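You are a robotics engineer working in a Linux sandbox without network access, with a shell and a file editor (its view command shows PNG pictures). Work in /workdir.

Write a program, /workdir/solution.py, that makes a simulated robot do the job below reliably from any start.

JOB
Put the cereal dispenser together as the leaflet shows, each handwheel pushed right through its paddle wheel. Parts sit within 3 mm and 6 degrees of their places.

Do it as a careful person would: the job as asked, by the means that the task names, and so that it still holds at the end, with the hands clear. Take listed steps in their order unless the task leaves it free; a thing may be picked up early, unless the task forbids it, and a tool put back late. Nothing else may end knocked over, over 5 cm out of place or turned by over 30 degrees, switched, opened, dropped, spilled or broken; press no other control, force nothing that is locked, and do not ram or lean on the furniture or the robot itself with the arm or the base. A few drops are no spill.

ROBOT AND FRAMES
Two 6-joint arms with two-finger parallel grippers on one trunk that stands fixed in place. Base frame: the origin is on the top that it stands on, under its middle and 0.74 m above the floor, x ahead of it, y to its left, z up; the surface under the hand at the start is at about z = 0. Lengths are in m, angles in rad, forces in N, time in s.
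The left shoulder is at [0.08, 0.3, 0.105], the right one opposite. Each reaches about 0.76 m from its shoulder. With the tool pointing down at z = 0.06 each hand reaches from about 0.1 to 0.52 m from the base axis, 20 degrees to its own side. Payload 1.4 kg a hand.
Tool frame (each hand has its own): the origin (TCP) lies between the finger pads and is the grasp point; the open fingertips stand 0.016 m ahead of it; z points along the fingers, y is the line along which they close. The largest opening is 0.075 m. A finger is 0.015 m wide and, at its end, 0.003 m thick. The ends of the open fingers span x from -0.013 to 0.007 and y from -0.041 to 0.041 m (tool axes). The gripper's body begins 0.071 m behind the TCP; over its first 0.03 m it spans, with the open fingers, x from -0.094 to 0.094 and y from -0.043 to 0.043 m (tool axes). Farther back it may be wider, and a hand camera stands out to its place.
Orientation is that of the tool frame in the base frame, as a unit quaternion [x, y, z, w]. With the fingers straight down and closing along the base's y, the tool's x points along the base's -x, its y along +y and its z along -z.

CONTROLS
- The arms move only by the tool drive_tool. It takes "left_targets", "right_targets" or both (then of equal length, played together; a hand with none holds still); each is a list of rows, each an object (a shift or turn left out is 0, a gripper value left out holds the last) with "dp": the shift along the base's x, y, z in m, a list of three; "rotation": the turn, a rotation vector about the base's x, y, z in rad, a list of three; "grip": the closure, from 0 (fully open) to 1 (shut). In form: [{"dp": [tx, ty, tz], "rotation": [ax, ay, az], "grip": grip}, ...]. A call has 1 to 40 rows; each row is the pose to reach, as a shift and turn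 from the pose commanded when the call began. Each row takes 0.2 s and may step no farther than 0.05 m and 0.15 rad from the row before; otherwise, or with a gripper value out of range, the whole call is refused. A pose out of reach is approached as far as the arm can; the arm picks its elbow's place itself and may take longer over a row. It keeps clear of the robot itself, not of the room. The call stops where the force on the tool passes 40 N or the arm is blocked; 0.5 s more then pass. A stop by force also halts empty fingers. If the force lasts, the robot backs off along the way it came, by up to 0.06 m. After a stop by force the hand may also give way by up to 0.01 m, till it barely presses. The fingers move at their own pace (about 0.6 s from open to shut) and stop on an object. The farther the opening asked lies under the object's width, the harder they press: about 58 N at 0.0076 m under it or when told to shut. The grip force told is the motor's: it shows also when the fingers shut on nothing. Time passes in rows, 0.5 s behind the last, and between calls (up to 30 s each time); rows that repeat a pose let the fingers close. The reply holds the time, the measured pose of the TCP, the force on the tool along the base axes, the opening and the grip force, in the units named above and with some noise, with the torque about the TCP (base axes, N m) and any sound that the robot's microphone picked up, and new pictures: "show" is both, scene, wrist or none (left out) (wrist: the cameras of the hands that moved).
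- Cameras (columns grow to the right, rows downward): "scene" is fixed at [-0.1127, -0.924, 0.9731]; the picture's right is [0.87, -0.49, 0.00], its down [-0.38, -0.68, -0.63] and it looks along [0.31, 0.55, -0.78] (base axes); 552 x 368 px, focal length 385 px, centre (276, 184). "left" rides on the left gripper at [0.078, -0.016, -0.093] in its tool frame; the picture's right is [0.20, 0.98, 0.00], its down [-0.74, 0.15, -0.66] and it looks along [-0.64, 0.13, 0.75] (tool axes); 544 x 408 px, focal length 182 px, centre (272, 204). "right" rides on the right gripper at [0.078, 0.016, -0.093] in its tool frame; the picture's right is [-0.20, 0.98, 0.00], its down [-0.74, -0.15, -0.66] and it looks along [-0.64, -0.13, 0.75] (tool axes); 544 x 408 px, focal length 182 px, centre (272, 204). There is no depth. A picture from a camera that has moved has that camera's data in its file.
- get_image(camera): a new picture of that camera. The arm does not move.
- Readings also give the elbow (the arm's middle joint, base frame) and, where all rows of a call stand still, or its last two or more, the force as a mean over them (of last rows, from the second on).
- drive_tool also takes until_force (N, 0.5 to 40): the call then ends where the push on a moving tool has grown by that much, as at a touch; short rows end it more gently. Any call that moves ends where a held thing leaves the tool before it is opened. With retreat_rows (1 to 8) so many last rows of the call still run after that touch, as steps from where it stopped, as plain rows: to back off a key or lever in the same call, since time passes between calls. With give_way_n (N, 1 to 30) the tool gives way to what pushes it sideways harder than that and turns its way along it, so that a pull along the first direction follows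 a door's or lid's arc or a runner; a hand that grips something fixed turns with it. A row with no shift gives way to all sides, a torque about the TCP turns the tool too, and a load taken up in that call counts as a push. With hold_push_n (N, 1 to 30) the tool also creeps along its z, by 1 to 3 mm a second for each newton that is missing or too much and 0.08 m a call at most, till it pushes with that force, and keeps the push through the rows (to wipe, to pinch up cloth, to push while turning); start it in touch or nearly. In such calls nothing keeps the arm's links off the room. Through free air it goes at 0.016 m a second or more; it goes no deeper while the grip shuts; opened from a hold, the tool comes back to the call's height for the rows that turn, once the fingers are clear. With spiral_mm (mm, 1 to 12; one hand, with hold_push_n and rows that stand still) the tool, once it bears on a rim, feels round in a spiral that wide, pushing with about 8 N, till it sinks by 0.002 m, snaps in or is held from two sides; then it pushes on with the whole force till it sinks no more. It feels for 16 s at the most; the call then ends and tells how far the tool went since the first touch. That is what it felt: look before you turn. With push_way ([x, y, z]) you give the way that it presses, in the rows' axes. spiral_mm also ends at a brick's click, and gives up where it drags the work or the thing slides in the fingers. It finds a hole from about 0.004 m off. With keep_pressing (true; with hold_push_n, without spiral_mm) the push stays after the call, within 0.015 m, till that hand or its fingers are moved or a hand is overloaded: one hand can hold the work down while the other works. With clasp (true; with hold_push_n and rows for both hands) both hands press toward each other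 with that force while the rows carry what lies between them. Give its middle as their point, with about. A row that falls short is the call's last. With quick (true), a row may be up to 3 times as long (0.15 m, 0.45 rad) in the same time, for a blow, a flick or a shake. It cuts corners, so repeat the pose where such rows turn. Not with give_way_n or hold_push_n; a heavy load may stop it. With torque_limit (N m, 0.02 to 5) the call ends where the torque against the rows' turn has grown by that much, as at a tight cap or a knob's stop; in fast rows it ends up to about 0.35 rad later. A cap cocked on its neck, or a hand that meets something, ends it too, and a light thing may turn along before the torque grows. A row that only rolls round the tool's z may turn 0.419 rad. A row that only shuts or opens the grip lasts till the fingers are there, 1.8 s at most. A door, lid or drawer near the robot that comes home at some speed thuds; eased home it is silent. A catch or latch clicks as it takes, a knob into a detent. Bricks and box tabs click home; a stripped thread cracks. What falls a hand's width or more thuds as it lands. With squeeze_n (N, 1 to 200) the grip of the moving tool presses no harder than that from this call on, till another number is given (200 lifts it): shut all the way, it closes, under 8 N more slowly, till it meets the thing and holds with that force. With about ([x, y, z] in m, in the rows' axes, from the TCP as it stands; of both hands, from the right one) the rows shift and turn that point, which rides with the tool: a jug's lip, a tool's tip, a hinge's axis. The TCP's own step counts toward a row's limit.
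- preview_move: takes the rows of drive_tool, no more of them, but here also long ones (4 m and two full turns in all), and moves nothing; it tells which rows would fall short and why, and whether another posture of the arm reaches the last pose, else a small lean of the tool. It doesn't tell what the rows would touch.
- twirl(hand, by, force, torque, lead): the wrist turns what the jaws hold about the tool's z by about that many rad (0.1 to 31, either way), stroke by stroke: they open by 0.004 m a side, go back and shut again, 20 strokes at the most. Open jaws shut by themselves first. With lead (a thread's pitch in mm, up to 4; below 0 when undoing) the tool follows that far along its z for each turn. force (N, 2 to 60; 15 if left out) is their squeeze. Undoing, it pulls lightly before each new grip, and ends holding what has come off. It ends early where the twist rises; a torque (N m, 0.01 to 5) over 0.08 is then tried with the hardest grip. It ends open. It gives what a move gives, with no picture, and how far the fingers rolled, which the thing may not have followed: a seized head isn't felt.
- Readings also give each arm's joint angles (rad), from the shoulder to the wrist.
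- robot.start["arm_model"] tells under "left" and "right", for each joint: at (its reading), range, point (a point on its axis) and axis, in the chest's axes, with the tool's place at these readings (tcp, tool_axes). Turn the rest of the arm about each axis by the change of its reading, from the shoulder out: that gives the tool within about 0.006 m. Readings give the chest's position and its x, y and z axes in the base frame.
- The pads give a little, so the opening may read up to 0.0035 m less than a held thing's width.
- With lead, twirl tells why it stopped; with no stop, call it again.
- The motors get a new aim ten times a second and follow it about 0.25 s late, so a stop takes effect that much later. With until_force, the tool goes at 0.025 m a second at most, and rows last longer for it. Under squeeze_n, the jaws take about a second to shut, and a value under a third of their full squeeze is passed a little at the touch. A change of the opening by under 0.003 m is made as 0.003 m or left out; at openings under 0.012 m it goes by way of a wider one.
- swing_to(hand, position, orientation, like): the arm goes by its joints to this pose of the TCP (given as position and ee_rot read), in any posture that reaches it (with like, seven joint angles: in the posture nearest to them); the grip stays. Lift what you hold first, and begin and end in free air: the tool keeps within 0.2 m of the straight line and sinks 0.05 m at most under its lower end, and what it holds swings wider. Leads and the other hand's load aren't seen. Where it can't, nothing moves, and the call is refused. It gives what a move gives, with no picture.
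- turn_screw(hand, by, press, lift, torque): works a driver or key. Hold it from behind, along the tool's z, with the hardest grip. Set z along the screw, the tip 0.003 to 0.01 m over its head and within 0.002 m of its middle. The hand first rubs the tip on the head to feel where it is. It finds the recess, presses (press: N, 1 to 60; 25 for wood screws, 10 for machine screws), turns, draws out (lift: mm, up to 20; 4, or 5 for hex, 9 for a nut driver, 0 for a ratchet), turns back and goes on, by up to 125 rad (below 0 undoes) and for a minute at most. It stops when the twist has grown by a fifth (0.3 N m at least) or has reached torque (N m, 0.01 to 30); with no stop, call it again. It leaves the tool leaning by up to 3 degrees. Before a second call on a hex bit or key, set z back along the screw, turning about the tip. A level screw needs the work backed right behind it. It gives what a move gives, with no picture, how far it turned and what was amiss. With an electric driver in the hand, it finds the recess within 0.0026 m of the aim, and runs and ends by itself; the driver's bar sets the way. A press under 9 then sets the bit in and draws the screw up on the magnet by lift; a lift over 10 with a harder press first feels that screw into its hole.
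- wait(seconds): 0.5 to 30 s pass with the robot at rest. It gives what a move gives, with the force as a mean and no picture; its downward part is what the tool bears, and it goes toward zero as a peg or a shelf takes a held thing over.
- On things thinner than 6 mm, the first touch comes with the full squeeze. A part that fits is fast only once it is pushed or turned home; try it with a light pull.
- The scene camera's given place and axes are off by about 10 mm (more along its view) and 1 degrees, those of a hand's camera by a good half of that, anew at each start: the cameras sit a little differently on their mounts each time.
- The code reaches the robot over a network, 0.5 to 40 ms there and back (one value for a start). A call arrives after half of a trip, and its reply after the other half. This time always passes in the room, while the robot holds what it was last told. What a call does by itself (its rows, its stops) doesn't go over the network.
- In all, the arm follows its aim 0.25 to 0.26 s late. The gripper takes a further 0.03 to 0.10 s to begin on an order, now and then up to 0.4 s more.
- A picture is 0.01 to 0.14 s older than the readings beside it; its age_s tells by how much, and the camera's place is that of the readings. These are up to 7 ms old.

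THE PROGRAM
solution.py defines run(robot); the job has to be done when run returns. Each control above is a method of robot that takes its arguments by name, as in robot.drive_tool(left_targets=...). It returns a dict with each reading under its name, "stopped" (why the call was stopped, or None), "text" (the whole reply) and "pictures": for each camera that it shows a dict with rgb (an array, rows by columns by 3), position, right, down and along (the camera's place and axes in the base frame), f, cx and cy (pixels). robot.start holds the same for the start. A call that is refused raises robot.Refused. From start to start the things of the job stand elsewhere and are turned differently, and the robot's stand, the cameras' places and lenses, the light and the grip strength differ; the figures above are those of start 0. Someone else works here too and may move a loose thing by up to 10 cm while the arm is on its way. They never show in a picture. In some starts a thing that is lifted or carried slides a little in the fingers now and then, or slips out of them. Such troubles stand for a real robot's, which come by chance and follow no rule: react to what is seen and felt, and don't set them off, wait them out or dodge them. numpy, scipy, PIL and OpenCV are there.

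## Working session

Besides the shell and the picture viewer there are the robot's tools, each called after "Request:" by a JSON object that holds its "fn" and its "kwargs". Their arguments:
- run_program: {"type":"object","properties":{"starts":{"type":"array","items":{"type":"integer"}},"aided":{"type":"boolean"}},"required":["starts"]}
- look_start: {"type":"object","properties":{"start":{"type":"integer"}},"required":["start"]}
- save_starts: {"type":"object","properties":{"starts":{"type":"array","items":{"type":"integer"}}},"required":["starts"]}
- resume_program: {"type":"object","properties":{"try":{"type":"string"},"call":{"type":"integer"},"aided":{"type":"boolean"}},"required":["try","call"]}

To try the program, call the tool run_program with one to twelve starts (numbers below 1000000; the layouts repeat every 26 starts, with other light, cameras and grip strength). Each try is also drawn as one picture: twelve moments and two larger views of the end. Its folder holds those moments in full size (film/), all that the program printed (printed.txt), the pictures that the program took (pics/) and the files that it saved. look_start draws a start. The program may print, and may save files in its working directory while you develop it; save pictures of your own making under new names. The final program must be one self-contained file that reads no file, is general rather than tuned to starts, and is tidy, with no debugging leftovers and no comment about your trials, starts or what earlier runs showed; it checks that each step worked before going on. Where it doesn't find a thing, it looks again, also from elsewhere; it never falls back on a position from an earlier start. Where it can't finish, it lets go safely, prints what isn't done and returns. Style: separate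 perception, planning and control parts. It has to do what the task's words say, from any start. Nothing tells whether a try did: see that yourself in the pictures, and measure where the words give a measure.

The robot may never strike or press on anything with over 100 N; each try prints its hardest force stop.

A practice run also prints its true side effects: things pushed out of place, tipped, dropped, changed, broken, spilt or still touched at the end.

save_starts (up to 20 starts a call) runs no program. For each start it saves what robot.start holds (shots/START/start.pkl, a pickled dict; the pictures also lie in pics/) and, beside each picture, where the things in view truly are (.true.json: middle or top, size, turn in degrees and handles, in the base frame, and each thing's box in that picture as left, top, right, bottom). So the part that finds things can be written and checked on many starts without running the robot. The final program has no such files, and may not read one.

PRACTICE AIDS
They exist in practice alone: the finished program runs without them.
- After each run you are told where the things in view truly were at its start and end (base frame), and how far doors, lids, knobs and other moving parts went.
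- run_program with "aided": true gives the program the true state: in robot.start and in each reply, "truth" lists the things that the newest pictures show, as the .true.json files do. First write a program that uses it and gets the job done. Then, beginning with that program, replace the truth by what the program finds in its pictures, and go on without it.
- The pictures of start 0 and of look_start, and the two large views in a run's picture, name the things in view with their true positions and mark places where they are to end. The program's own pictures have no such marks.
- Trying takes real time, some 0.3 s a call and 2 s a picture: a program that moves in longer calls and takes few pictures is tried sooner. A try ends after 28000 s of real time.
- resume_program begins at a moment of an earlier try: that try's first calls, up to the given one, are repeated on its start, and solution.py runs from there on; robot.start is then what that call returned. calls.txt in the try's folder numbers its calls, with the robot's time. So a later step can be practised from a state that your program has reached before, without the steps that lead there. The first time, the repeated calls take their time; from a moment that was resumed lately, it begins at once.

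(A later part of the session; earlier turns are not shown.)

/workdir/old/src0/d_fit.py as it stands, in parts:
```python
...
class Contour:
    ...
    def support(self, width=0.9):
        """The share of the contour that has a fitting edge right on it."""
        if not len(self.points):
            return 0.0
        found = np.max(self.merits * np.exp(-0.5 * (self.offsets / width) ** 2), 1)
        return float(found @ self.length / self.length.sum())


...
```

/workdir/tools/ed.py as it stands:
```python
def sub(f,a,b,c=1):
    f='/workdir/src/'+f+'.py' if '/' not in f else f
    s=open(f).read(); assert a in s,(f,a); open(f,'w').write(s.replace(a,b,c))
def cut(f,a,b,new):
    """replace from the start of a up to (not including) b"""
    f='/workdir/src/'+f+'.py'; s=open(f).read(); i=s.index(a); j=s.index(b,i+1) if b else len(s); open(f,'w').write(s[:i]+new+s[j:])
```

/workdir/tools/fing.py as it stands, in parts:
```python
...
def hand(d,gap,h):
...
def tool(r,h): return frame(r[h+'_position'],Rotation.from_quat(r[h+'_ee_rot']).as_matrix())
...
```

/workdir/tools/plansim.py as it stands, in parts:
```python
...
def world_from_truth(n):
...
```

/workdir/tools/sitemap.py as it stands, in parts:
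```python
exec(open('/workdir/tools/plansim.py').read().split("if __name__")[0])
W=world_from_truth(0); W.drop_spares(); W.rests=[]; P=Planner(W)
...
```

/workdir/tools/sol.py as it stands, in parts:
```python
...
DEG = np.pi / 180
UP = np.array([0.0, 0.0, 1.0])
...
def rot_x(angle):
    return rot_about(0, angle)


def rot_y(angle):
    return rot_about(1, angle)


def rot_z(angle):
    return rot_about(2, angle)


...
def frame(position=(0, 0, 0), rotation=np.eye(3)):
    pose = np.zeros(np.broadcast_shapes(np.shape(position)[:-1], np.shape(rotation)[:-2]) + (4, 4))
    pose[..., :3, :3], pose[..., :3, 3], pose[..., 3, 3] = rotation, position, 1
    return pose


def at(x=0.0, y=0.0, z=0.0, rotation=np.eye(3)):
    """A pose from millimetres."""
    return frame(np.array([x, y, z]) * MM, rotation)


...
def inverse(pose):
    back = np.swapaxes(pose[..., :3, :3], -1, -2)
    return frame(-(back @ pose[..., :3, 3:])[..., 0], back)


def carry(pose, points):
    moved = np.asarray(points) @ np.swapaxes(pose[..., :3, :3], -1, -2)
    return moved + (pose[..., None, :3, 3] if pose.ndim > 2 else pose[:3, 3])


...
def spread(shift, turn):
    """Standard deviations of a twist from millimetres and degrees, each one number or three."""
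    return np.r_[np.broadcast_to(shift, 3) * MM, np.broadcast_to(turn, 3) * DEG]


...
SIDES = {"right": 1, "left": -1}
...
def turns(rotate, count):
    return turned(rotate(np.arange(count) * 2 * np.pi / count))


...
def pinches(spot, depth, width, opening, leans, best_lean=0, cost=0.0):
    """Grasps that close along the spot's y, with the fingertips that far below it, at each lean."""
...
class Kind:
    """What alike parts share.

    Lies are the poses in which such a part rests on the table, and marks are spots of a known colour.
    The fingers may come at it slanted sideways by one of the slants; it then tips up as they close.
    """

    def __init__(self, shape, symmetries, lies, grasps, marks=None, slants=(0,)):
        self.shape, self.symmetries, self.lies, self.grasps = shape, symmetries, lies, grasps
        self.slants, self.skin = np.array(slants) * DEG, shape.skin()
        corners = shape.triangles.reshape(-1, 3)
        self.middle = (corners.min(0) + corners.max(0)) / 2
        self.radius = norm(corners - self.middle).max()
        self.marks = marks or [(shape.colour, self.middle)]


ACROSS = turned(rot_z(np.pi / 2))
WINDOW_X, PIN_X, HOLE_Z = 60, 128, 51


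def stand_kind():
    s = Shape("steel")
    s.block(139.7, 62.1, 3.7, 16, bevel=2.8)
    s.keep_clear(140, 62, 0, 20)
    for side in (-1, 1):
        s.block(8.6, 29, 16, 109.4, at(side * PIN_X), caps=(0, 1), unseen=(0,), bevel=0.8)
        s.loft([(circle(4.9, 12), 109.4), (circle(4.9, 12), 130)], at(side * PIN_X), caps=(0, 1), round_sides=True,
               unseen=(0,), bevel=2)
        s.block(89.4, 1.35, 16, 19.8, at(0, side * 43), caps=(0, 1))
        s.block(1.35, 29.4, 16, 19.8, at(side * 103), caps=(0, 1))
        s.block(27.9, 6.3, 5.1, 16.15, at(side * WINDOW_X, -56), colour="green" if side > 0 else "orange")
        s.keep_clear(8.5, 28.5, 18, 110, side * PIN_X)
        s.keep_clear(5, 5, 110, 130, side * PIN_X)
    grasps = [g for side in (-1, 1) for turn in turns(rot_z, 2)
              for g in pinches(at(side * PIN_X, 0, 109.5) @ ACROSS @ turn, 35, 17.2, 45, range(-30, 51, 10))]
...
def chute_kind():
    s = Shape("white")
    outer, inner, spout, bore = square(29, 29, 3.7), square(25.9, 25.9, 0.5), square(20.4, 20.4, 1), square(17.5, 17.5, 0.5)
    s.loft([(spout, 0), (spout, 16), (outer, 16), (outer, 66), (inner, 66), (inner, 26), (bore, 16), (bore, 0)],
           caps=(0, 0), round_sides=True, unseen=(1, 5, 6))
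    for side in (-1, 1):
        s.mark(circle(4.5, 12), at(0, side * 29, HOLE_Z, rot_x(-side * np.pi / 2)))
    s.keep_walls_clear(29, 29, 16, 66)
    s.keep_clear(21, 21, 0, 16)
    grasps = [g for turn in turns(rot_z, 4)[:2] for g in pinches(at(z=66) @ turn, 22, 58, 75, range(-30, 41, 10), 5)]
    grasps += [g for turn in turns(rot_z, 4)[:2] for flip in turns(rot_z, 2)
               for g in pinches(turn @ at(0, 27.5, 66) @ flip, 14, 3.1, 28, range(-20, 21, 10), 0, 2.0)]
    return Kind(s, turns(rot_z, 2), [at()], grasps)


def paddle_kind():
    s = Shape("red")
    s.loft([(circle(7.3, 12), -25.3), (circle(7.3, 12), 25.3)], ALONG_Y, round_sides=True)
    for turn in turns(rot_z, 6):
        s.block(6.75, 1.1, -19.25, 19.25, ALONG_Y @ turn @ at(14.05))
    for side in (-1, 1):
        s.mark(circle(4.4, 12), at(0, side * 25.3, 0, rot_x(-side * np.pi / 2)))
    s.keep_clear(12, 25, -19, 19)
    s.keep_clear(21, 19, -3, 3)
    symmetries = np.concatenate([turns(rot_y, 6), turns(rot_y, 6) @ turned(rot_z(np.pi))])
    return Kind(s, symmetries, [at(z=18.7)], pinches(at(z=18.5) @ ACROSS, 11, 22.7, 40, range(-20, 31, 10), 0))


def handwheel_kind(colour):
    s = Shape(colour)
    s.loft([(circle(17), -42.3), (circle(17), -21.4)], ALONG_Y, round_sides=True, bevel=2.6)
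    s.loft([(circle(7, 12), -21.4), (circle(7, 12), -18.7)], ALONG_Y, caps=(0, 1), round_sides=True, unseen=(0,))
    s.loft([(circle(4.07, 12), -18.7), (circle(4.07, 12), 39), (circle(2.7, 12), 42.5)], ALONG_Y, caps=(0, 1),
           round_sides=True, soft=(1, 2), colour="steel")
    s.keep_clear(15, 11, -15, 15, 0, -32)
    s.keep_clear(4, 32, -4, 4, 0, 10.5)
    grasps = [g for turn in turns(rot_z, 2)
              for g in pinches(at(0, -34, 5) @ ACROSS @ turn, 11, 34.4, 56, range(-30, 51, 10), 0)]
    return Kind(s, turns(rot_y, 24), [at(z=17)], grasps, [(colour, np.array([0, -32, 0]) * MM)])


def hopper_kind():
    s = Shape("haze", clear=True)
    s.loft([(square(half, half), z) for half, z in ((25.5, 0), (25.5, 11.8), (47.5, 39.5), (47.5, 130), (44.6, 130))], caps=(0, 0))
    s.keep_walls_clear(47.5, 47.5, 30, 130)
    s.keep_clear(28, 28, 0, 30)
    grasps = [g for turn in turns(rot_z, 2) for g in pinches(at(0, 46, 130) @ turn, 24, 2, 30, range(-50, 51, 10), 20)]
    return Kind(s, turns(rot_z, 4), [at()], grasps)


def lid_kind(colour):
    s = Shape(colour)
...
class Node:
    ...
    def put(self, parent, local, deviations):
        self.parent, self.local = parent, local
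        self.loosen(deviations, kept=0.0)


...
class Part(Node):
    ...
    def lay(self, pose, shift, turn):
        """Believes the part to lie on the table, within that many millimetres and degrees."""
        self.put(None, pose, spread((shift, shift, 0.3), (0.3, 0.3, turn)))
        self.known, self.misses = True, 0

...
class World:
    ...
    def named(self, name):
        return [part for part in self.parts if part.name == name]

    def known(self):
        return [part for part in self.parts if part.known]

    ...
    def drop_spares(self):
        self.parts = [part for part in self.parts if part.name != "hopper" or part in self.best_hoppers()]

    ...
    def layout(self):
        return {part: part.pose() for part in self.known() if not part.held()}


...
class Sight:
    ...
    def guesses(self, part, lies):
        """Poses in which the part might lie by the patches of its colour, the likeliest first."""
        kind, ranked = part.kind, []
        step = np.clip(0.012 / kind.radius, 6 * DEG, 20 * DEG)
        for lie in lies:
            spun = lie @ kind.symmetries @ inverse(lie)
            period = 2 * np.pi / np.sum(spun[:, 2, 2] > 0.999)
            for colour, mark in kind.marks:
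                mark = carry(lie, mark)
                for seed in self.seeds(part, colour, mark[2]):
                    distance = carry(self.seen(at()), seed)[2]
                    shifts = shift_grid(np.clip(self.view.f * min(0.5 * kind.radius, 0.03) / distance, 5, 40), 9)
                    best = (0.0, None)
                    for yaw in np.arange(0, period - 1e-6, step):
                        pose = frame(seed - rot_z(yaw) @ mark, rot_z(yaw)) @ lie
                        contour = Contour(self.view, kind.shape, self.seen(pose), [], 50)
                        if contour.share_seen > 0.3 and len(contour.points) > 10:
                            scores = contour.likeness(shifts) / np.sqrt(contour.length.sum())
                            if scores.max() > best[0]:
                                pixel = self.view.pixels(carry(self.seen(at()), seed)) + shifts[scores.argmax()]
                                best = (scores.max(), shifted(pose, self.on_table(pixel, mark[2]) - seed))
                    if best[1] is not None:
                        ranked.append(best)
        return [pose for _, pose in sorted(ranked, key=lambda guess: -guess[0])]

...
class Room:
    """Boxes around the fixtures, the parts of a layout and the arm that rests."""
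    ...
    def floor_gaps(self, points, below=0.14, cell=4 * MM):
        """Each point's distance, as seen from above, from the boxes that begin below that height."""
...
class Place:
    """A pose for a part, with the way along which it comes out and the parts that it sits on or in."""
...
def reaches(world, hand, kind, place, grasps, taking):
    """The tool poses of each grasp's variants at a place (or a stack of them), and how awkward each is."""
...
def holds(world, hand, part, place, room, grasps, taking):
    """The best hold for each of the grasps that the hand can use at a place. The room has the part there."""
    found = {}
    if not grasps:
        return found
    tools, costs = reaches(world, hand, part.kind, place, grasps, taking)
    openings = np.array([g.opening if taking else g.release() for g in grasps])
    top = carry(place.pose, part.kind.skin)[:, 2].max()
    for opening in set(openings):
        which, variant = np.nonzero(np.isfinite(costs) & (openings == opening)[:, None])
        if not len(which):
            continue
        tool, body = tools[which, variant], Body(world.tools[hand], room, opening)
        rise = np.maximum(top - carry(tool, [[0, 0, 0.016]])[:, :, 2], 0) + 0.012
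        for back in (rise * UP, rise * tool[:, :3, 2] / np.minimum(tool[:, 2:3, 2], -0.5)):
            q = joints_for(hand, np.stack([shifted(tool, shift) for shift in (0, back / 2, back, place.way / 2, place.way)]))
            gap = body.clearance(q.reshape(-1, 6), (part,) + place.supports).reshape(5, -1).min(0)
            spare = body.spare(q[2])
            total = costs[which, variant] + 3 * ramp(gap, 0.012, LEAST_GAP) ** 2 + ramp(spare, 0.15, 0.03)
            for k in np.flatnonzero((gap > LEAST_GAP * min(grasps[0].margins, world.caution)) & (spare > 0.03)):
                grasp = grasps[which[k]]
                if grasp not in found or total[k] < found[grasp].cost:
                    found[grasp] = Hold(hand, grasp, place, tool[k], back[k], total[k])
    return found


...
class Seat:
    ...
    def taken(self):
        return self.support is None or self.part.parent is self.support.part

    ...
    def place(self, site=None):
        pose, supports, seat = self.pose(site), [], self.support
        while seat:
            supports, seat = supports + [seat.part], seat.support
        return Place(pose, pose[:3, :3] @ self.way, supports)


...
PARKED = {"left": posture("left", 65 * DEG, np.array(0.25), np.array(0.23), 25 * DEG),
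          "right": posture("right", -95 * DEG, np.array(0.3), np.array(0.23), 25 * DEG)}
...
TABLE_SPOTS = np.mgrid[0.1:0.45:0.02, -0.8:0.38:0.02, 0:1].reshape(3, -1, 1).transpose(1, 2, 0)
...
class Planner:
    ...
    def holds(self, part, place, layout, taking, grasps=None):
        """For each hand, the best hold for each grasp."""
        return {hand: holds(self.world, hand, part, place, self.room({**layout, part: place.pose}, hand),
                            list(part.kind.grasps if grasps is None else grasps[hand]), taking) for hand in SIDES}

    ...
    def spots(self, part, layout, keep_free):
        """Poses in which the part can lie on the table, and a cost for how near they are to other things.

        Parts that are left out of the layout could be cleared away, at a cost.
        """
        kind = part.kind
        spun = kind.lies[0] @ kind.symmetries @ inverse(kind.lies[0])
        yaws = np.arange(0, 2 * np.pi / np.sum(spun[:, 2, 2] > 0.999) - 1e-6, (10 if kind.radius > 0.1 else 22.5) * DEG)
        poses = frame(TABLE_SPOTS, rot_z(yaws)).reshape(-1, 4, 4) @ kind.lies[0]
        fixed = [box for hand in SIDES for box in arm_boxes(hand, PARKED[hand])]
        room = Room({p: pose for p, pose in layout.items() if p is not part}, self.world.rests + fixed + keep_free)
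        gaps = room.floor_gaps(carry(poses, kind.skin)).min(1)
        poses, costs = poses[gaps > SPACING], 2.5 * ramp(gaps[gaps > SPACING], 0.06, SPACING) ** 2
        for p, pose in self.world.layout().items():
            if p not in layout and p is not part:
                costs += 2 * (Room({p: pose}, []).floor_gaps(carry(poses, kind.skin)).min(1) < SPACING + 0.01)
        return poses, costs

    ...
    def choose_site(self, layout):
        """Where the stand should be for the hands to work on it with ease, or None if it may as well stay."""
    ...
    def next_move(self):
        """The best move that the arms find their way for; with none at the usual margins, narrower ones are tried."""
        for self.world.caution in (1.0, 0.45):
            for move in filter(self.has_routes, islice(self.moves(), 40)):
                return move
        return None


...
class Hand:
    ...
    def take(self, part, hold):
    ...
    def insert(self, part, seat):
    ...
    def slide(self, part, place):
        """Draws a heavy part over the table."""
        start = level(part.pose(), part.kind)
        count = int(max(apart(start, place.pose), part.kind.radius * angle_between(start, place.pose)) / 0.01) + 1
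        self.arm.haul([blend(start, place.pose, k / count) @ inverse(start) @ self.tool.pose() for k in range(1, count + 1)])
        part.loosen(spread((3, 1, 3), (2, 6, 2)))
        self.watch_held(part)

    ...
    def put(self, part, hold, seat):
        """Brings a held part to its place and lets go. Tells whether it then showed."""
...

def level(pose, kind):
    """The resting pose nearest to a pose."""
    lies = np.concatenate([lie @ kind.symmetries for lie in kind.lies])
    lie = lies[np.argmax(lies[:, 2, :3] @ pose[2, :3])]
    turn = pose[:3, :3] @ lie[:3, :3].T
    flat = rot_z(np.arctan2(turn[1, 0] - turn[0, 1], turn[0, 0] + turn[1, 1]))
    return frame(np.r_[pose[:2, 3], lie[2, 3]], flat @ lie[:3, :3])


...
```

```bash
cd /workdir; ls runs | tail -5; diff <(cat src/*.py) <(cat old/src042/*.py) | grep -c '^[<>]'; cat src/a_math.py | sed -n 1,128p; cat tools/plansim.py; cat tools/build.py
```

```text
043_start1
044_start1
045_start13
045_start24
045_start6
54
"""Assembles the cereal dispenser in the leaflet's order."""
from contextlib import suppress
from itertools import combinations, islice

import cv2
import numpy as np
from scipy.sparse import csr_matrix
from scipy.sparse.csgraph import dijkstra
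from scipy.spatial.transform import Rotation

# ======================================================================================
# Geometry (poses are 4 x 4 matrices; most functions also take stacks of them)
# ======================================================================================

MM = 0.001
DEG = np.pi / 180
UP = np.array([0.0, 0.0, 1.0])


def rot_about(axis, angle):
    i, j = (axis + 1) % 3, (axis + 2) % 3
    out = np.zeros(np.shape(angle) + (3, 3))
    out[..., axis, axis] = 1
    out[..., i, i] = out[..., j, j] = np.cos(angle)
    out[..., j, i] = np.sin(angle)
    out[..., i, j] = -out[..., j, i]
    return out


def rot_x(angle):
    return rot_about(0, angle)


def rot_y(angle):
    return rot_about(1, angle)


def rot_z(angle):
    return rot_about(2, angle)


def rot_exp(vector):
    return cv2.Rodrigues(np.asarray(vector, float))[0]


def rot_log(matrix):
    return Rotation.from_matrix(matrix).as_rotvec()


def frame(position=(0, 0, 0), rotation=np.eye(3)):
    pose = np.zeros(np.broadcast_shapes(np.shape(position)[:-1], np.shape(rotation)[:-2]) + (4, 4))
    pose[..., :3, :3], pose[..., :3, 3], pose[..., 3, 3] = rotation, position, 1
    return pose


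def at(x=0.0, y=0.0, z=0.0, rotation=np.eye(3)):
    """A pose from millimetres."""
    return frame(np.array([x, y, z]) * MM, rotation)


def turned(rotation):
    return frame(rotation=rotation)


def inverse(pose):
    back = np.swapaxes(pose[..., :3, :3], -1, -2)
    return frame(-(back @ pose[..., :3, 3:])[..., 0], back)


def carry(pose, points):
    moved = np.asarray(points) @ np.swapaxes(pose[..., :3, :3], -1, -2)
    return moved + (pose[..., None, :3, 3] if pose.ndim > 2 else pose[:3, 3])


def nudged(pose, twist):
    """The pose shifted and turned in its own axes."""
    return pose @ frame(twist[:3], rot_exp(twist[3:]))


def offset(start, end):
    """The twist, in the axes of start, that takes start to end."""
    step = inverse(start) @ end
    return np.concatenate([step[..., :3, 3], rot_log(step[..., :3, :3])], -1)


def shifted(pose, shift):
    return frame(pose[..., :3, 3] + shift, pose[..., :3, :3])


def blend(start, end, share):
    return nudged(start, share * offset(start, end))


def skew(v):
    return np.array([[0, -v[2], v[1]], [v[2], 0, -v[0]], [-v[1], v[0], 0]])


def adjoint(pose):
    """Maps a twist in the pose's own axes to the same motion in its parent's axes."""
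    out = np.zeros((6, 6))
    out[:3, :3] = out[3:, 3:] = pose[:3, :3]
    out[:3, 3:] = skew(pose[:3, 3]) @ pose[:3, :3]
    return out


def spread(shift, turn):
    """Standard deviations of a twist from millimetres and degrees, each one number or three."""
    return np.r_[np.broadcast_to(shift, 3) * MM, np.broadcast_to(turn, 3) * DEG]


def norm(v):
    return np.linalg.norm(v, axis=-1)


def unit(v):
    return v / np.maximum(norm(v), 1e-12)[..., None]


def ramp(values, low, high):
    return np.clip((values - low) / (high - low), 0, 1)


def apart(a, b):
    return norm(a[..., :3, 3] - b[..., :3, 3])


def angle_between(a, b):
    return np.arccos(np.clip((np.sum(a[..., :3, :3] * b[..., :3, :3], (-1, -2)) - 1) / 2, -1, 1))
exec(open('/workdir/tools/dbg.py').read())
def world_from_truth(n):
    S=pickle.load(open(f'/workdir/shots/{n}/start.pkl','rb')); W=World(S); T={}
    for f in glob.glob(f'/workdir/shots/{n}/pics/*.true.json'):
        for t in json.load(open(f))['things']: T[(t['name'],tuple(t['centre']))]=t
    for t in T.values():
        ps=[p for p in W.parts if p.name==TN.get(t['name']) and not p.known]
        if not ps: continue
        p=ps[0]; R=rot_z(t['yaw']*DEG); p.lay(frame((*t['centre'][:2],0),R)@p.kind.lies[0],1,1)
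        if 'handwheel' in p.name: W.rests.append((p.pose()@at(0,28,-7),(16,7,10)))
    return W
def sim(n,shift=None):
    W=world_from_truth(n); W.drop_spares()
    if len(W.known())<13: print(n,'incomplete',[p.name for p in W.parts if not p.known]); return
    P=Planner(W); st=P.stand.pose()
    for h in SIDES: W.tools[h].q=PARKED[h].copy()
    if shift is not None: P.stand.local=frame((*shift[:2],0),rot_z(shift[2]*DEG)); st=P.stand.pose()
    out='%d (%.2f,%.2f,%.0f):'%(n,st[0,3],st[1,3],np.degrees(np.arctan2(st[1,0],st[0,0]))); T0=time.time()
    for it in range(26):
        if not P.open_seats(): break
        t0=time.time(); mv=P.next_move()
        if mv is None: out+=' STUCK at '+P.open_seats()[0].part.name; break
        nm=''.join(w[0] for w in mv.part.name.split()) if ' ' in mv.part.name else mv.part.name[:2]
        out+=' %s%s%s%.0f'%(nm,'' if mv.seat else '>(%d,%d)'%tuple(mv.put.place.pose[:2,3]*100),mv.take.hand[0].upper(),mv.cost)+('[%.0fs]'%(time.time()-t0) if time.time()-t0>8 else '')
        if mv.seat: mv.part.put(mv.seat.support.part,mv.seat.local,spread(1,1))
        else: mv.part.lay(mv.put.place.pose,1,1)
        mv.part.times_moved+=1

    else: out+=' LOOP'
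    print(out,'%.0fs'%(time.time()-T0),flush=True)
if __name__=='__main__':
    for n in sys.argv[1:]: sim(int(n))
import glob
def source(): return ''.join(open(f).read() for f in sorted(glob.glob('/workdir/src/*.py')))
if __name__=='__main__': open('/workdir/tools/sol.py','w').write(source())
```

```bash
cd /workdir; export OMP_NUM_THREADS=1 OPENBLAS_NUM_THREADS=1
python3 - <<'E'
exec(open('/workdir/tools/ed.py').read())
sub('d_parts','''pinches(at(z=66) @ turn, 22, 58, 75, range(-30, 41, 10), 5)]''','''pinches(at(z=66) @ turn, 22, 58, 75, range(-60, 61, 10), 5)]''')
sub('d_parts','''    return Kind(s, turns(rot_z, 2), [at()], grasps)


def paddle''','''    on_side = at(0, 33, 29, rot_x(90 * DEG))
    return Kind(s, turns(rot_z, 2), [at(), on_side, on_side @ ACROSS], grasps)


def paddle''')
sub('d_parts','''    return Kind(s, symmetries, [at(z=18.7)], pinches(at(z=18.5) @ ACROSS, 11, 22.7, 40, range(-20, 31, 10), 0))''',
'''    return Kind(s, symmetries, [at(z=18.7), at(0, 0, 26, rot_x(63 * DEG))],
                pinches(at(z=18.5) @ ACROSS, 11, 22.7, 40, range(-40, 51, 10), 0))''')
sub('d_parts','''[at(z=17)], grasps, [(colour''','''[at(z=17), at(0, 0, 42.3, rot_x(90 * DEG))], grasps, [(colour''')
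sub('d_parts','''    return Kind(s, turns(rot_z, 4), [at()], grasps)


def lid''','''    return Kind(s, turns(rot_z, 4), [at(), at(0, 65, 47.5, rot_x(90 * DEG))], grasps)


def lid''')
E
python3 tools/build.py
cat > tools/tipsim.py <<'E'
"""tipsim.py name lie N seed: can the planner get a tipped part into its seat?"""
exec(open('/workdir/tools/plansim.py').read().split("if __name__")[0])
name,lie,N=sys.argv[1],int(sys.argv[2]),int(sys.argv[3]); rng=np.random.default_rng(int(sys.argv[4])); ok=0
for k in range(N):
    n=int(rng.choice([0,1,2,3,5,6,7,9,10,11,13,14,16]))
    W=world_from_truth(n); W.drop_spares()
    if len(W.known())<13: continue
    P=Planner(W)
    for h in SIDES: W.tools[h].q=PARKED[h].copy()
    seat=[s for s in P.seats if name in s.part.name][rng.integers(2)]
    site=P.choose_site(W.layout())
    if site is not None: P.stand.local=site
    P.reviewed=P.stand.pose()
    for s in P.seats[:P.seats.index(seat)]: s.part.put(s.support.part,s.local,spread(1,1))
    p=seat.part; a,b=p.pose()[:3,3],seat.pose()[:3,3]
    room=Room({q:x for q,x in W.layout().items() if q is not p},W.rests)
    while True:
        xy=(a+rng.uniform(0,.7)*(b-a))[:2]+rng.normal(size=2)*.075; yaw=rng.uniform(-180,180)
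        pose=frame((*xy,0),rot_z(yaw*DEG))@p.kind.lies[lie]
        if room.floor_gaps(carry(pose,p.kind.skin)).min()>.003: break
    p.lay(pose,1,1); p.fallen=True; out='%2d (%.2f,%.2f,%4.0f)'%(n,*xy,yaw); T0=time.time()
    for it in range(7):
        mv=P.next_move()
        if mv is None: out+=' STUCK'; break
        out+=' %s%s%s%.0f'%(mv.part.name[:2],'' if mv.seat else '>' if mv.put.place.pose[2,2]>.9 or 'wheel' in mv.part.name else '~',mv.take.hand[0].upper(),mv.cost)+('*' if W.caution<1 else '')
        if mv.seat: mv.part.put(mv.seat.support.part,mv.seat.local,spread(1,1))
        else: mv.part.lay(mv.put.place.pose,1,1)
        mv.part.times_moved+=1
        if seat.taken(): ok+=1; break
    print(out,'%.0fs'%(time.time()-T0),flush=True)
print(name,'ok',ok,'of',N)
E
(timeout 560 python3 tools/tipsim.py chute 1 20 1 > /tmp/t1.txt 2>&1 & timeout 560 python3 tools/tipsim.py hopper 1 20 1 > /tmp/t2.txt 2>&1; wait); paste /tmp/t1.txt /tmp/t2.txt | expand -t 62
```

```text
 7 (0.18,-0.36,  90) STUCK 1s                                  7 (0.35,-0.39, 121) STUCK 0s
 0 (0.14,-0.17, 169) ch>L8 chR0 1s                            16 (0.38,-0.10, 151) ho>L7* hoR1 1s
 6 (0.08,-0.55,  41) STUCK 1s                                 16 (0.20,-0.43, -43) STUCK 0s
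13 (0.13,-0.53,-158) STUCK 1s                                  0 (0.46,-0.38,-109) STUCK 0s
 6 (0.21,-0.42, 122) STUCK 1s                                 16 (0.33,-0.12,  95) STUCK 0s
 9 (0.20,-0.50, 115) STUCK 1s                                  3 (0.45,-0.31,-134) STUCK 0s
 0 (0.17,-0.38,-111) STUCK 1s                                  5 (0.33,-0.10,  25) STUCK 0s
 7 (0.21,-0.00,  79) STUCK 1s                                  9 (0.24,-0.07, -18) STUCK 0s
 6 (0.15,-0.48, 110) STUCK 1s                                 16 (0.50,-0.44,  27) STUCK 0s
16 (0.25,-0.51, -28) pa>R3 chR5 1s                             7 (0.31,-0.42,  -1) STUCK 0s
 9 (0.19,-0.54, 118) ho>R4 pa>R3 ch>R9 chR0 3s                 2 (0.40,-0.10,-166) STUCK 0s
 7 (0.24,-0.37, -28) chR3 0s                                  14 (0.53,-0.46, 180) STUCK 0s
 9 (0.20,-0.18, 179) ch>L9 chR0 1s                            16 (0.19,-0.14,  -7) STUCK 0s
 1 (0.11,-0.00,  95) ch>L12 chR2 2s                            7 (0.31,0.02,-105) hoR6* 1s
 2 (0.19,-0.44,  59) STUCK 1s                                  7 (0.15,-0.03,-163) STUCK 0s
 9 (0.10,-0.15,  28) STUCK 1s                                  7 (0.24,0.04,-142) STUCK 0s
 1 (0.18,-0.30,-152) STUCK 1s                                  3 (0.31,-0.39, -17) STUCK 0s
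 1 (0.15,-0.01, 103) ch>L12 chR2 2s                           hopper ok 2 of 20
16 (0.18,-0.16,-170) ch>L5 chR0 1s                            
 1 (0.21,-0.00,  38) STUCK 1s                                 
chute ok 8 of 20                                              
```

```bash
cd /workdir; export OMP_NUM_THREADS=1 OPENBLAS_NUM_THREADS=1
cat > /tmp/dbg1.py <<'E'
exec(open('/workdir/tools/plansim.py').read().split("if __name__")[0])
W=world_from_truth(7); W.drop_spares(); P=Planner(W)
def lean(g): return int(round(np.degrees(np.arctan2(np.hypot(*g.pose[:2,2])*np.sign(g.pose[2,0]*-1),-g.pose[2,2]))))
for name in('hopper','chute'):
  p=W.named(name)[0]
  for xy in((.2,-.45),(.3,-.4),(.42,-.4)):
    print(name,xy)
    for yaw in range(0,360,30):
        pose=frame((*xy,0),rot_z(yaw*DEG))@p.kind.lies[1]
        h=P.holds(p,Place(pose),{},True)['right']
        c=reaches(W,'right',p.kind,Place(pose),p.kind.grasps,True)[1].min(-1)
        print('  open toward',int(np.degrees(np.arctan2(pose[1,2],pose[0,2]))),sorted({lean(g) for g,x in zip(p.kind.grasps,c) if x<99}),sorted({lean(g) for g in h}))
    h=P.holds(p,Place(frame((*xy,0))),{},False)['right']; print('  upright',sorted({lean(g) for g in h}))
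E
python3 /tmp/dbg1.py
```

```text
hopper (0.2, -0.45)
  open toward -90 [] []
  open toward -60 [] []
  open toward -30 [] []
  open toward 0 [] []
  open toward 29 [50] []
  open toward 60 [-50, 20, 30, 40, 50] []
  open toward 90 [-50, -40, -30, 20, 30, 40, 50] [40]
  open toward 120 [-50, -40, -30, 30, 40, 50] []
  open toward 149 [-50, -40, -30, 30, 40, 50] []
  open toward 180 [-50, -40, -30, 20, 30, 40, 50] [40]
  open toward -149 [-50, 30, 40, 50] []
  open toward -120 [] []
  upright [-10, 0, 10, 20, 30, 40, 50]
hopper (0.3, -0.4)
  open toward -90 [] []
  open toward -60 [] []
  open toward -30 [] []
  open toward 0 [] []
  open toward 29 [] []
  open toward 60 [50] []
  open toward 90 [-50, -40, 20, 30, 40, 50] []
  open toward 120 [-50, -40, -30, 30, 40, 50] [30, 40]
  open toward 149 [-50, -40, -30] []
  open toward 180 [-50, -40, -30, 30, 40, 50] []
  open toward -149 [-50, -40, -30, 20, 30, 40, 50] [40]
  open toward -120 [-50, 40, 50] []
  upright [-10, 0, 10, 20, 30, 40, 50]
hopper (0.42, -0.4)
  open toward -90 [] []
  open toward -60 [] []
  open toward -30 [] []
  open toward 0 [] []
  open toward 29 [] []
  open toward 60 [] []
  open toward 90 [-50, -40, 20, 30, 40, 50] []
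  open toward 120 [-50, -40, -30, 30, 40, 50] [30, 40]
  open toward 149 [-50, -40, -30, -20] []
  open toward 180 [-50, -40, -30, -20] []
  open toward -149 [-50, -40, -30, 30, 40, 50] [30, 40]
  open toward -120 [-50, -40, 30, 40, 50] []
  upright [-10, 0, 10, 20, 30, 40, 50]
chute (0.2, -0.45)
  open toward -90 [60] [60]
  open toward -60 [] []
  open toward -30 [] []
  open toward 0 [60] [60]
  open toward 29 [40, 50, 60] [50, 60]
  open toward 60 [-60, -50, 20, 30, 40, 50, 60] [-60, -50, 40, 50, 60]
  open toward 90 [-60, -50, -40, -30, 20, 30, 40, 50, 60] [-60, -50, -40, 40, 50, 60]
  open toward 120 [-60, -50, -40] []
  open toward 149 [-60, -50, -40] []
  open toward 180 [-60, -50, -40, -30, 20, 30, 40, 50, 60] [-60]
  open toward -149 [-60, -50, 20, 30, 40, 50, 60] [-60, -50, 40, 50, 60]
  open toward -120 [40, 50, 60] [50, 60]
  upright [-60, -50, -40, -30, -20, -10, 0, 10, 20, 30, 40, 50, 60]
chute (0.3, -0.4)
  open toward -90 [50, 60] [60]
  open toward -60 [] []
  open toward -30 [] []
  open toward 0 [] []
  open toward 29 [60] []
  open toward 60 [40, 50, 60] [40, 50, 60]
  open toward 90 [-60, -50, -40, -30, 20, 30, 40, 50, 60] [-60, -50, -40, 40, 50, 60]
  open toward 120 [-60, -50, -40, -30, 30, 40, 50, 60] [-60, -50, -40, 40, 50, 60]
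  open toward 149 [-60, -50, -40] [-60, -50, -40]
  open toward 180 [-60, -50, -40, -30] [-60, -50, -40]
  open toward -149 [-60, -50, -40, -30, 30, 40, 50, 60] [-60, -50, -40, 40, 50, 60]
  open toward -120 [-60, -50, 30, 40, 50, 60] [-60, -50, 50, 60]
  upright [-60, -50, -40, -30, -20, -10, 0, 10, 20, 30, 40, 50, 60]
chute (0.42, -0.4)
  open toward -90 [] []
  open toward -60 [] []
  open toward -30 [] []
  open toward 0 [] []
  open toward 29 [] []
  open toward 60 [] []
  open toward 90 [-60, -50, -40, -30, 30, 40, 50, 60] [-60, -50, -40, 50, 60]
  open toward 120 [-60, -50, -40, -30, -20] [-60, -50, -40]
  open toward 149 [-60, -50, -40, -30, -20] [-60, -50, -40]
  open toward 180 [-60, -50, -40, -30, -20] [-60, -50, -40]
  open toward -149 [-60, -50, -40, -30] [-60, -50, -40]
  open toward -120 [-60, -50, -40, -30, 30, 40, 50, 60] [-60, -50, -40, 40, 50, 60]
  upright [-50, -40, -30, -20, -10, 0, 10, 20, 30, 40, 50, 60]
```

```bash
cd /workdir; export OMP_NUM_THREADS=1 OPENBLAS_NUM_THREADS=1
python3 - <<'E'
exec(open('/workdir/tools/ed.py').read())
sub('d_parts','''pinches(at(z=66) @ turn, 22, 58, 75, range(-60, 61, 10), 5)]''','''pinches(at(z=66) @ turn, 22, 58, 75, [*range(-60, 61, 10), 90], 5)]''')
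sub('d_parts','''    Lies are the poses in which such a part rests on the table, and marks are spots of a known colour.
''','''    Lies are the poses in which such a part rests on the table, the usual one first; marks are spots of a known colour.
''')
sub('d_parts','''        self.marks = marks or [(shape.colour, self.middle)]
''','''        self.marks = marks or [(shape.colour, self.middle)]

    def nearest_lie(self, pose):
        lies = np.concatenate([lie @ self.symmetries for lie in self.lies])
        return lies[np.argmax(lies[:, 2, :3] @ pose[2, :3])]

    def level(self, pose):
        """The resting pose nearest to a pose."""
        lie = self.nearest_lie(pose)
        turn = pose[:3, :3] @ lie[:3, :3].T
        flat = rot_z(np.arctan2(turn[1, 0] - turn[0, 1], turn[0, 0] + turn[1, 1]))
        return frame(np.r_[pose[:2, 3], lie[2, 3]], flat @ lie[:3, :3])

    def tipped(self, pose):
        return np.max((self.lies[0] @ self.symmetries)[:, 2, :3] @ pose[2, :3]) < 0.7

    def headings(self, lie, step):
        """The turns on the table that make a difference to a part that lies like this."""
        alike = np.sum((lie @ self.symmetries @ inverse(lie))[:, 2, 2] > 0.999)
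        return np.arange(0, 2 * np.pi / alike - 1e-6, step)
''')
sub('d_parts','''range(-50, 51, 10), 20)]
    return Kind(s, turns(rot_z, 4), [at(), at(0, 65''','''range(-50, 51, 10), 20)]
    grasps += pinches(at(25, 0, 5, rot_y(90 * DEG)) @ at(rotation=rot_z(np.pi)), 34, 51, 72, (0,), cost=3.0)
    return Kind(s, turns(rot_z, 4), [at(), at(0, 65''')
cut('n_handle','''

def level(pose, kind):''',None,'')
sub('n_handle','level(part.pose(), part.kind)','part.kind.level(part.pose())',9)
sub('g_sight','''            spun = lie @ kind.symmetries @ inverse(lie)
            period = 2 * np.pi / np.sum(spun[:, 2, 2] > 0.999)
''','')
sub('g_sight','np.arange(0, period - 1e-6, step)','kind.headings(lie, step)')
sub('k_plan','''        spun = kind.lies[0] @ kind.symmetries @ inverse(kind.lies[0])
        yaws = np.arange(0, 2 * np.pi / np.sum(spun[:, 2, 2] > 0.999) - 1e-6, (10 if kind.radius > 0.1 else 22.5) * DEG)
        poses = frame(TABLE_SPOTS, rot_z(yaws)).reshape(-1, 4, 4) @ kind.lies[0]
''','''        lies = kind.lies[:1] + [kind.nearest_lie(part.pose())] * int(kind.tipped(part.pose()))
        step = (10 if kind.radius > 0.1 else 22.5) * DEG
        poses = np.concatenate([frame(TABLE_SPOTS, rot_z(kind.headings(lie, step))).reshape(-1, 4, 4) @ lie for lie in lies])
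''')
sub('k_plan','''        for back in (rise * UP, rise * tool[:, :3, 2] / np.minimum(tool[:, 2:3, 2], -0.5)):
''','''        backs = [rise * UP, rise * tool[:, :3, 2] / np.minimum(tool[:, 2:3, 2], -0.5)]
        if part.kind.tipped(place.pose):
            backs.append(0 * rise + 0.04 * place.pose[:3, 2] + 0.015 * UP)
        for back in backs:
''')
E
python3 tools/build.py; python3 - <<'E'
import sys; sys.path.insert(0,'/workdir/tools')
from sol import *
np.set_printoptions(precision=3,suppress=True)
print(hopper_kind().grasps[-1].pose); print([g.pose for g in chute_kind().grasps][13])
E
(timeout 560 python3 tools/tipsim.py chute 1 20 1 > /tmp/t1.txt 2>&1 & timeout 560 python3 tools/tipsim.py hopper 1 20 1 > /tmp/t2.txt 2>&1; wait); paste /tmp/t1.txt /tmp/t2.txt | expand -t 62
```

```text
[[ 0.    -0.    -1.     0.007]
 [-0.    -1.     0.    -0.   ]
 [-1.     0.    -0.     0.004]
 [ 0.     0.     0.     1.   ]]
[[-0.     0.     1.    -0.008]
 [ 0.     1.     0.     0.   ]
 [-1.     0.    -0.     0.05 ]
 [ 0.     0.     0.     1.   ]]
 7 (0.18,-0.36,  90) STUCK 1s                                  7 (0.35,-0.39, 121) STUCK 1s
 0 (0.14,-0.17, 169) ch>L8 chR0 1s                            16 (0.38,-0.10, 151) ho>L7* hoR1 1s
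 6 (0.08,-0.55,  41) ch~R13 chR3 2s                           16 (0.20,-0.43, -43) ho>R9 hoR1 1s
13 (0.13,-0.53,-158) STUCK 1s                                  0 (0.46,-0.38,-109) STUCK 1s
 6 (0.21,-0.42, 122) STUCK 1s                                 16 (0.33,-0.12,  95) STUCK 1s
 9 (0.20,-0.50, 115) ho>R3 ch~R13 chR3 3s                      3 (0.45,-0.31,-134) STUCK 1s
 0 (0.17,-0.38,-111) STUCK 1s                                  5 (0.33,-0.10,  25) STUCK 1s
 7 (0.21,-0.00,  79) STUCK 1s                                  9 (0.24,-0.07, -18) STUCK 1s
 6 (0.15,-0.48, 110) ch~R12 chR3 1s                           16 (0.50,-0.44,  27) STUCK 1s
16 (0.25,-0.51, -28) ch~R15 chR3 1s                            7 (0.31,-0.42,  -1) STUCK 1s
 9 (0.19,-0.54, 118) ho>R4 ch~R11 chR3 3s                      2 (0.40,-0.10,-166) STUCK 1s
 7 (0.24,-0.37, -28) chR3 0s                                  14 (0.53,-0.46, 180) STUCK 1s
 9 (0.20,-0.18, 179) ch>L9 chR0 1s                            16 (0.19,-0.14,  -7) STUCK 3s
 1 (0.11,-0.00,  95) ch>L12 chR2 2s                            7 (0.31,0.02,-105) ho>R7 hoR1 1s
 2 (0.19,-0.44,  59) ch~R13 chR4 2s                            7 (0.15,-0.03,-163) STUCK 1s
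 9 (0.10,-0.15,  28) STUCK 1s                                  7 (0.24,0.04,-142) STUCK 1s
 1 (0.18,-0.30,-152) STUCK 1s                                  3 (0.31,-0.39, -17) hoR6* 1s
 1 (0.15,-0.01, 103) ch>L12 chR2 2s                           hopper ok 4 of 20
16 (0.18,-0.16,-170) ch>L5 chR0 1s                            
 1 (0.21,-0.00,  38) STUCK 1s                                 
chute ok 12 of 20                                             
```

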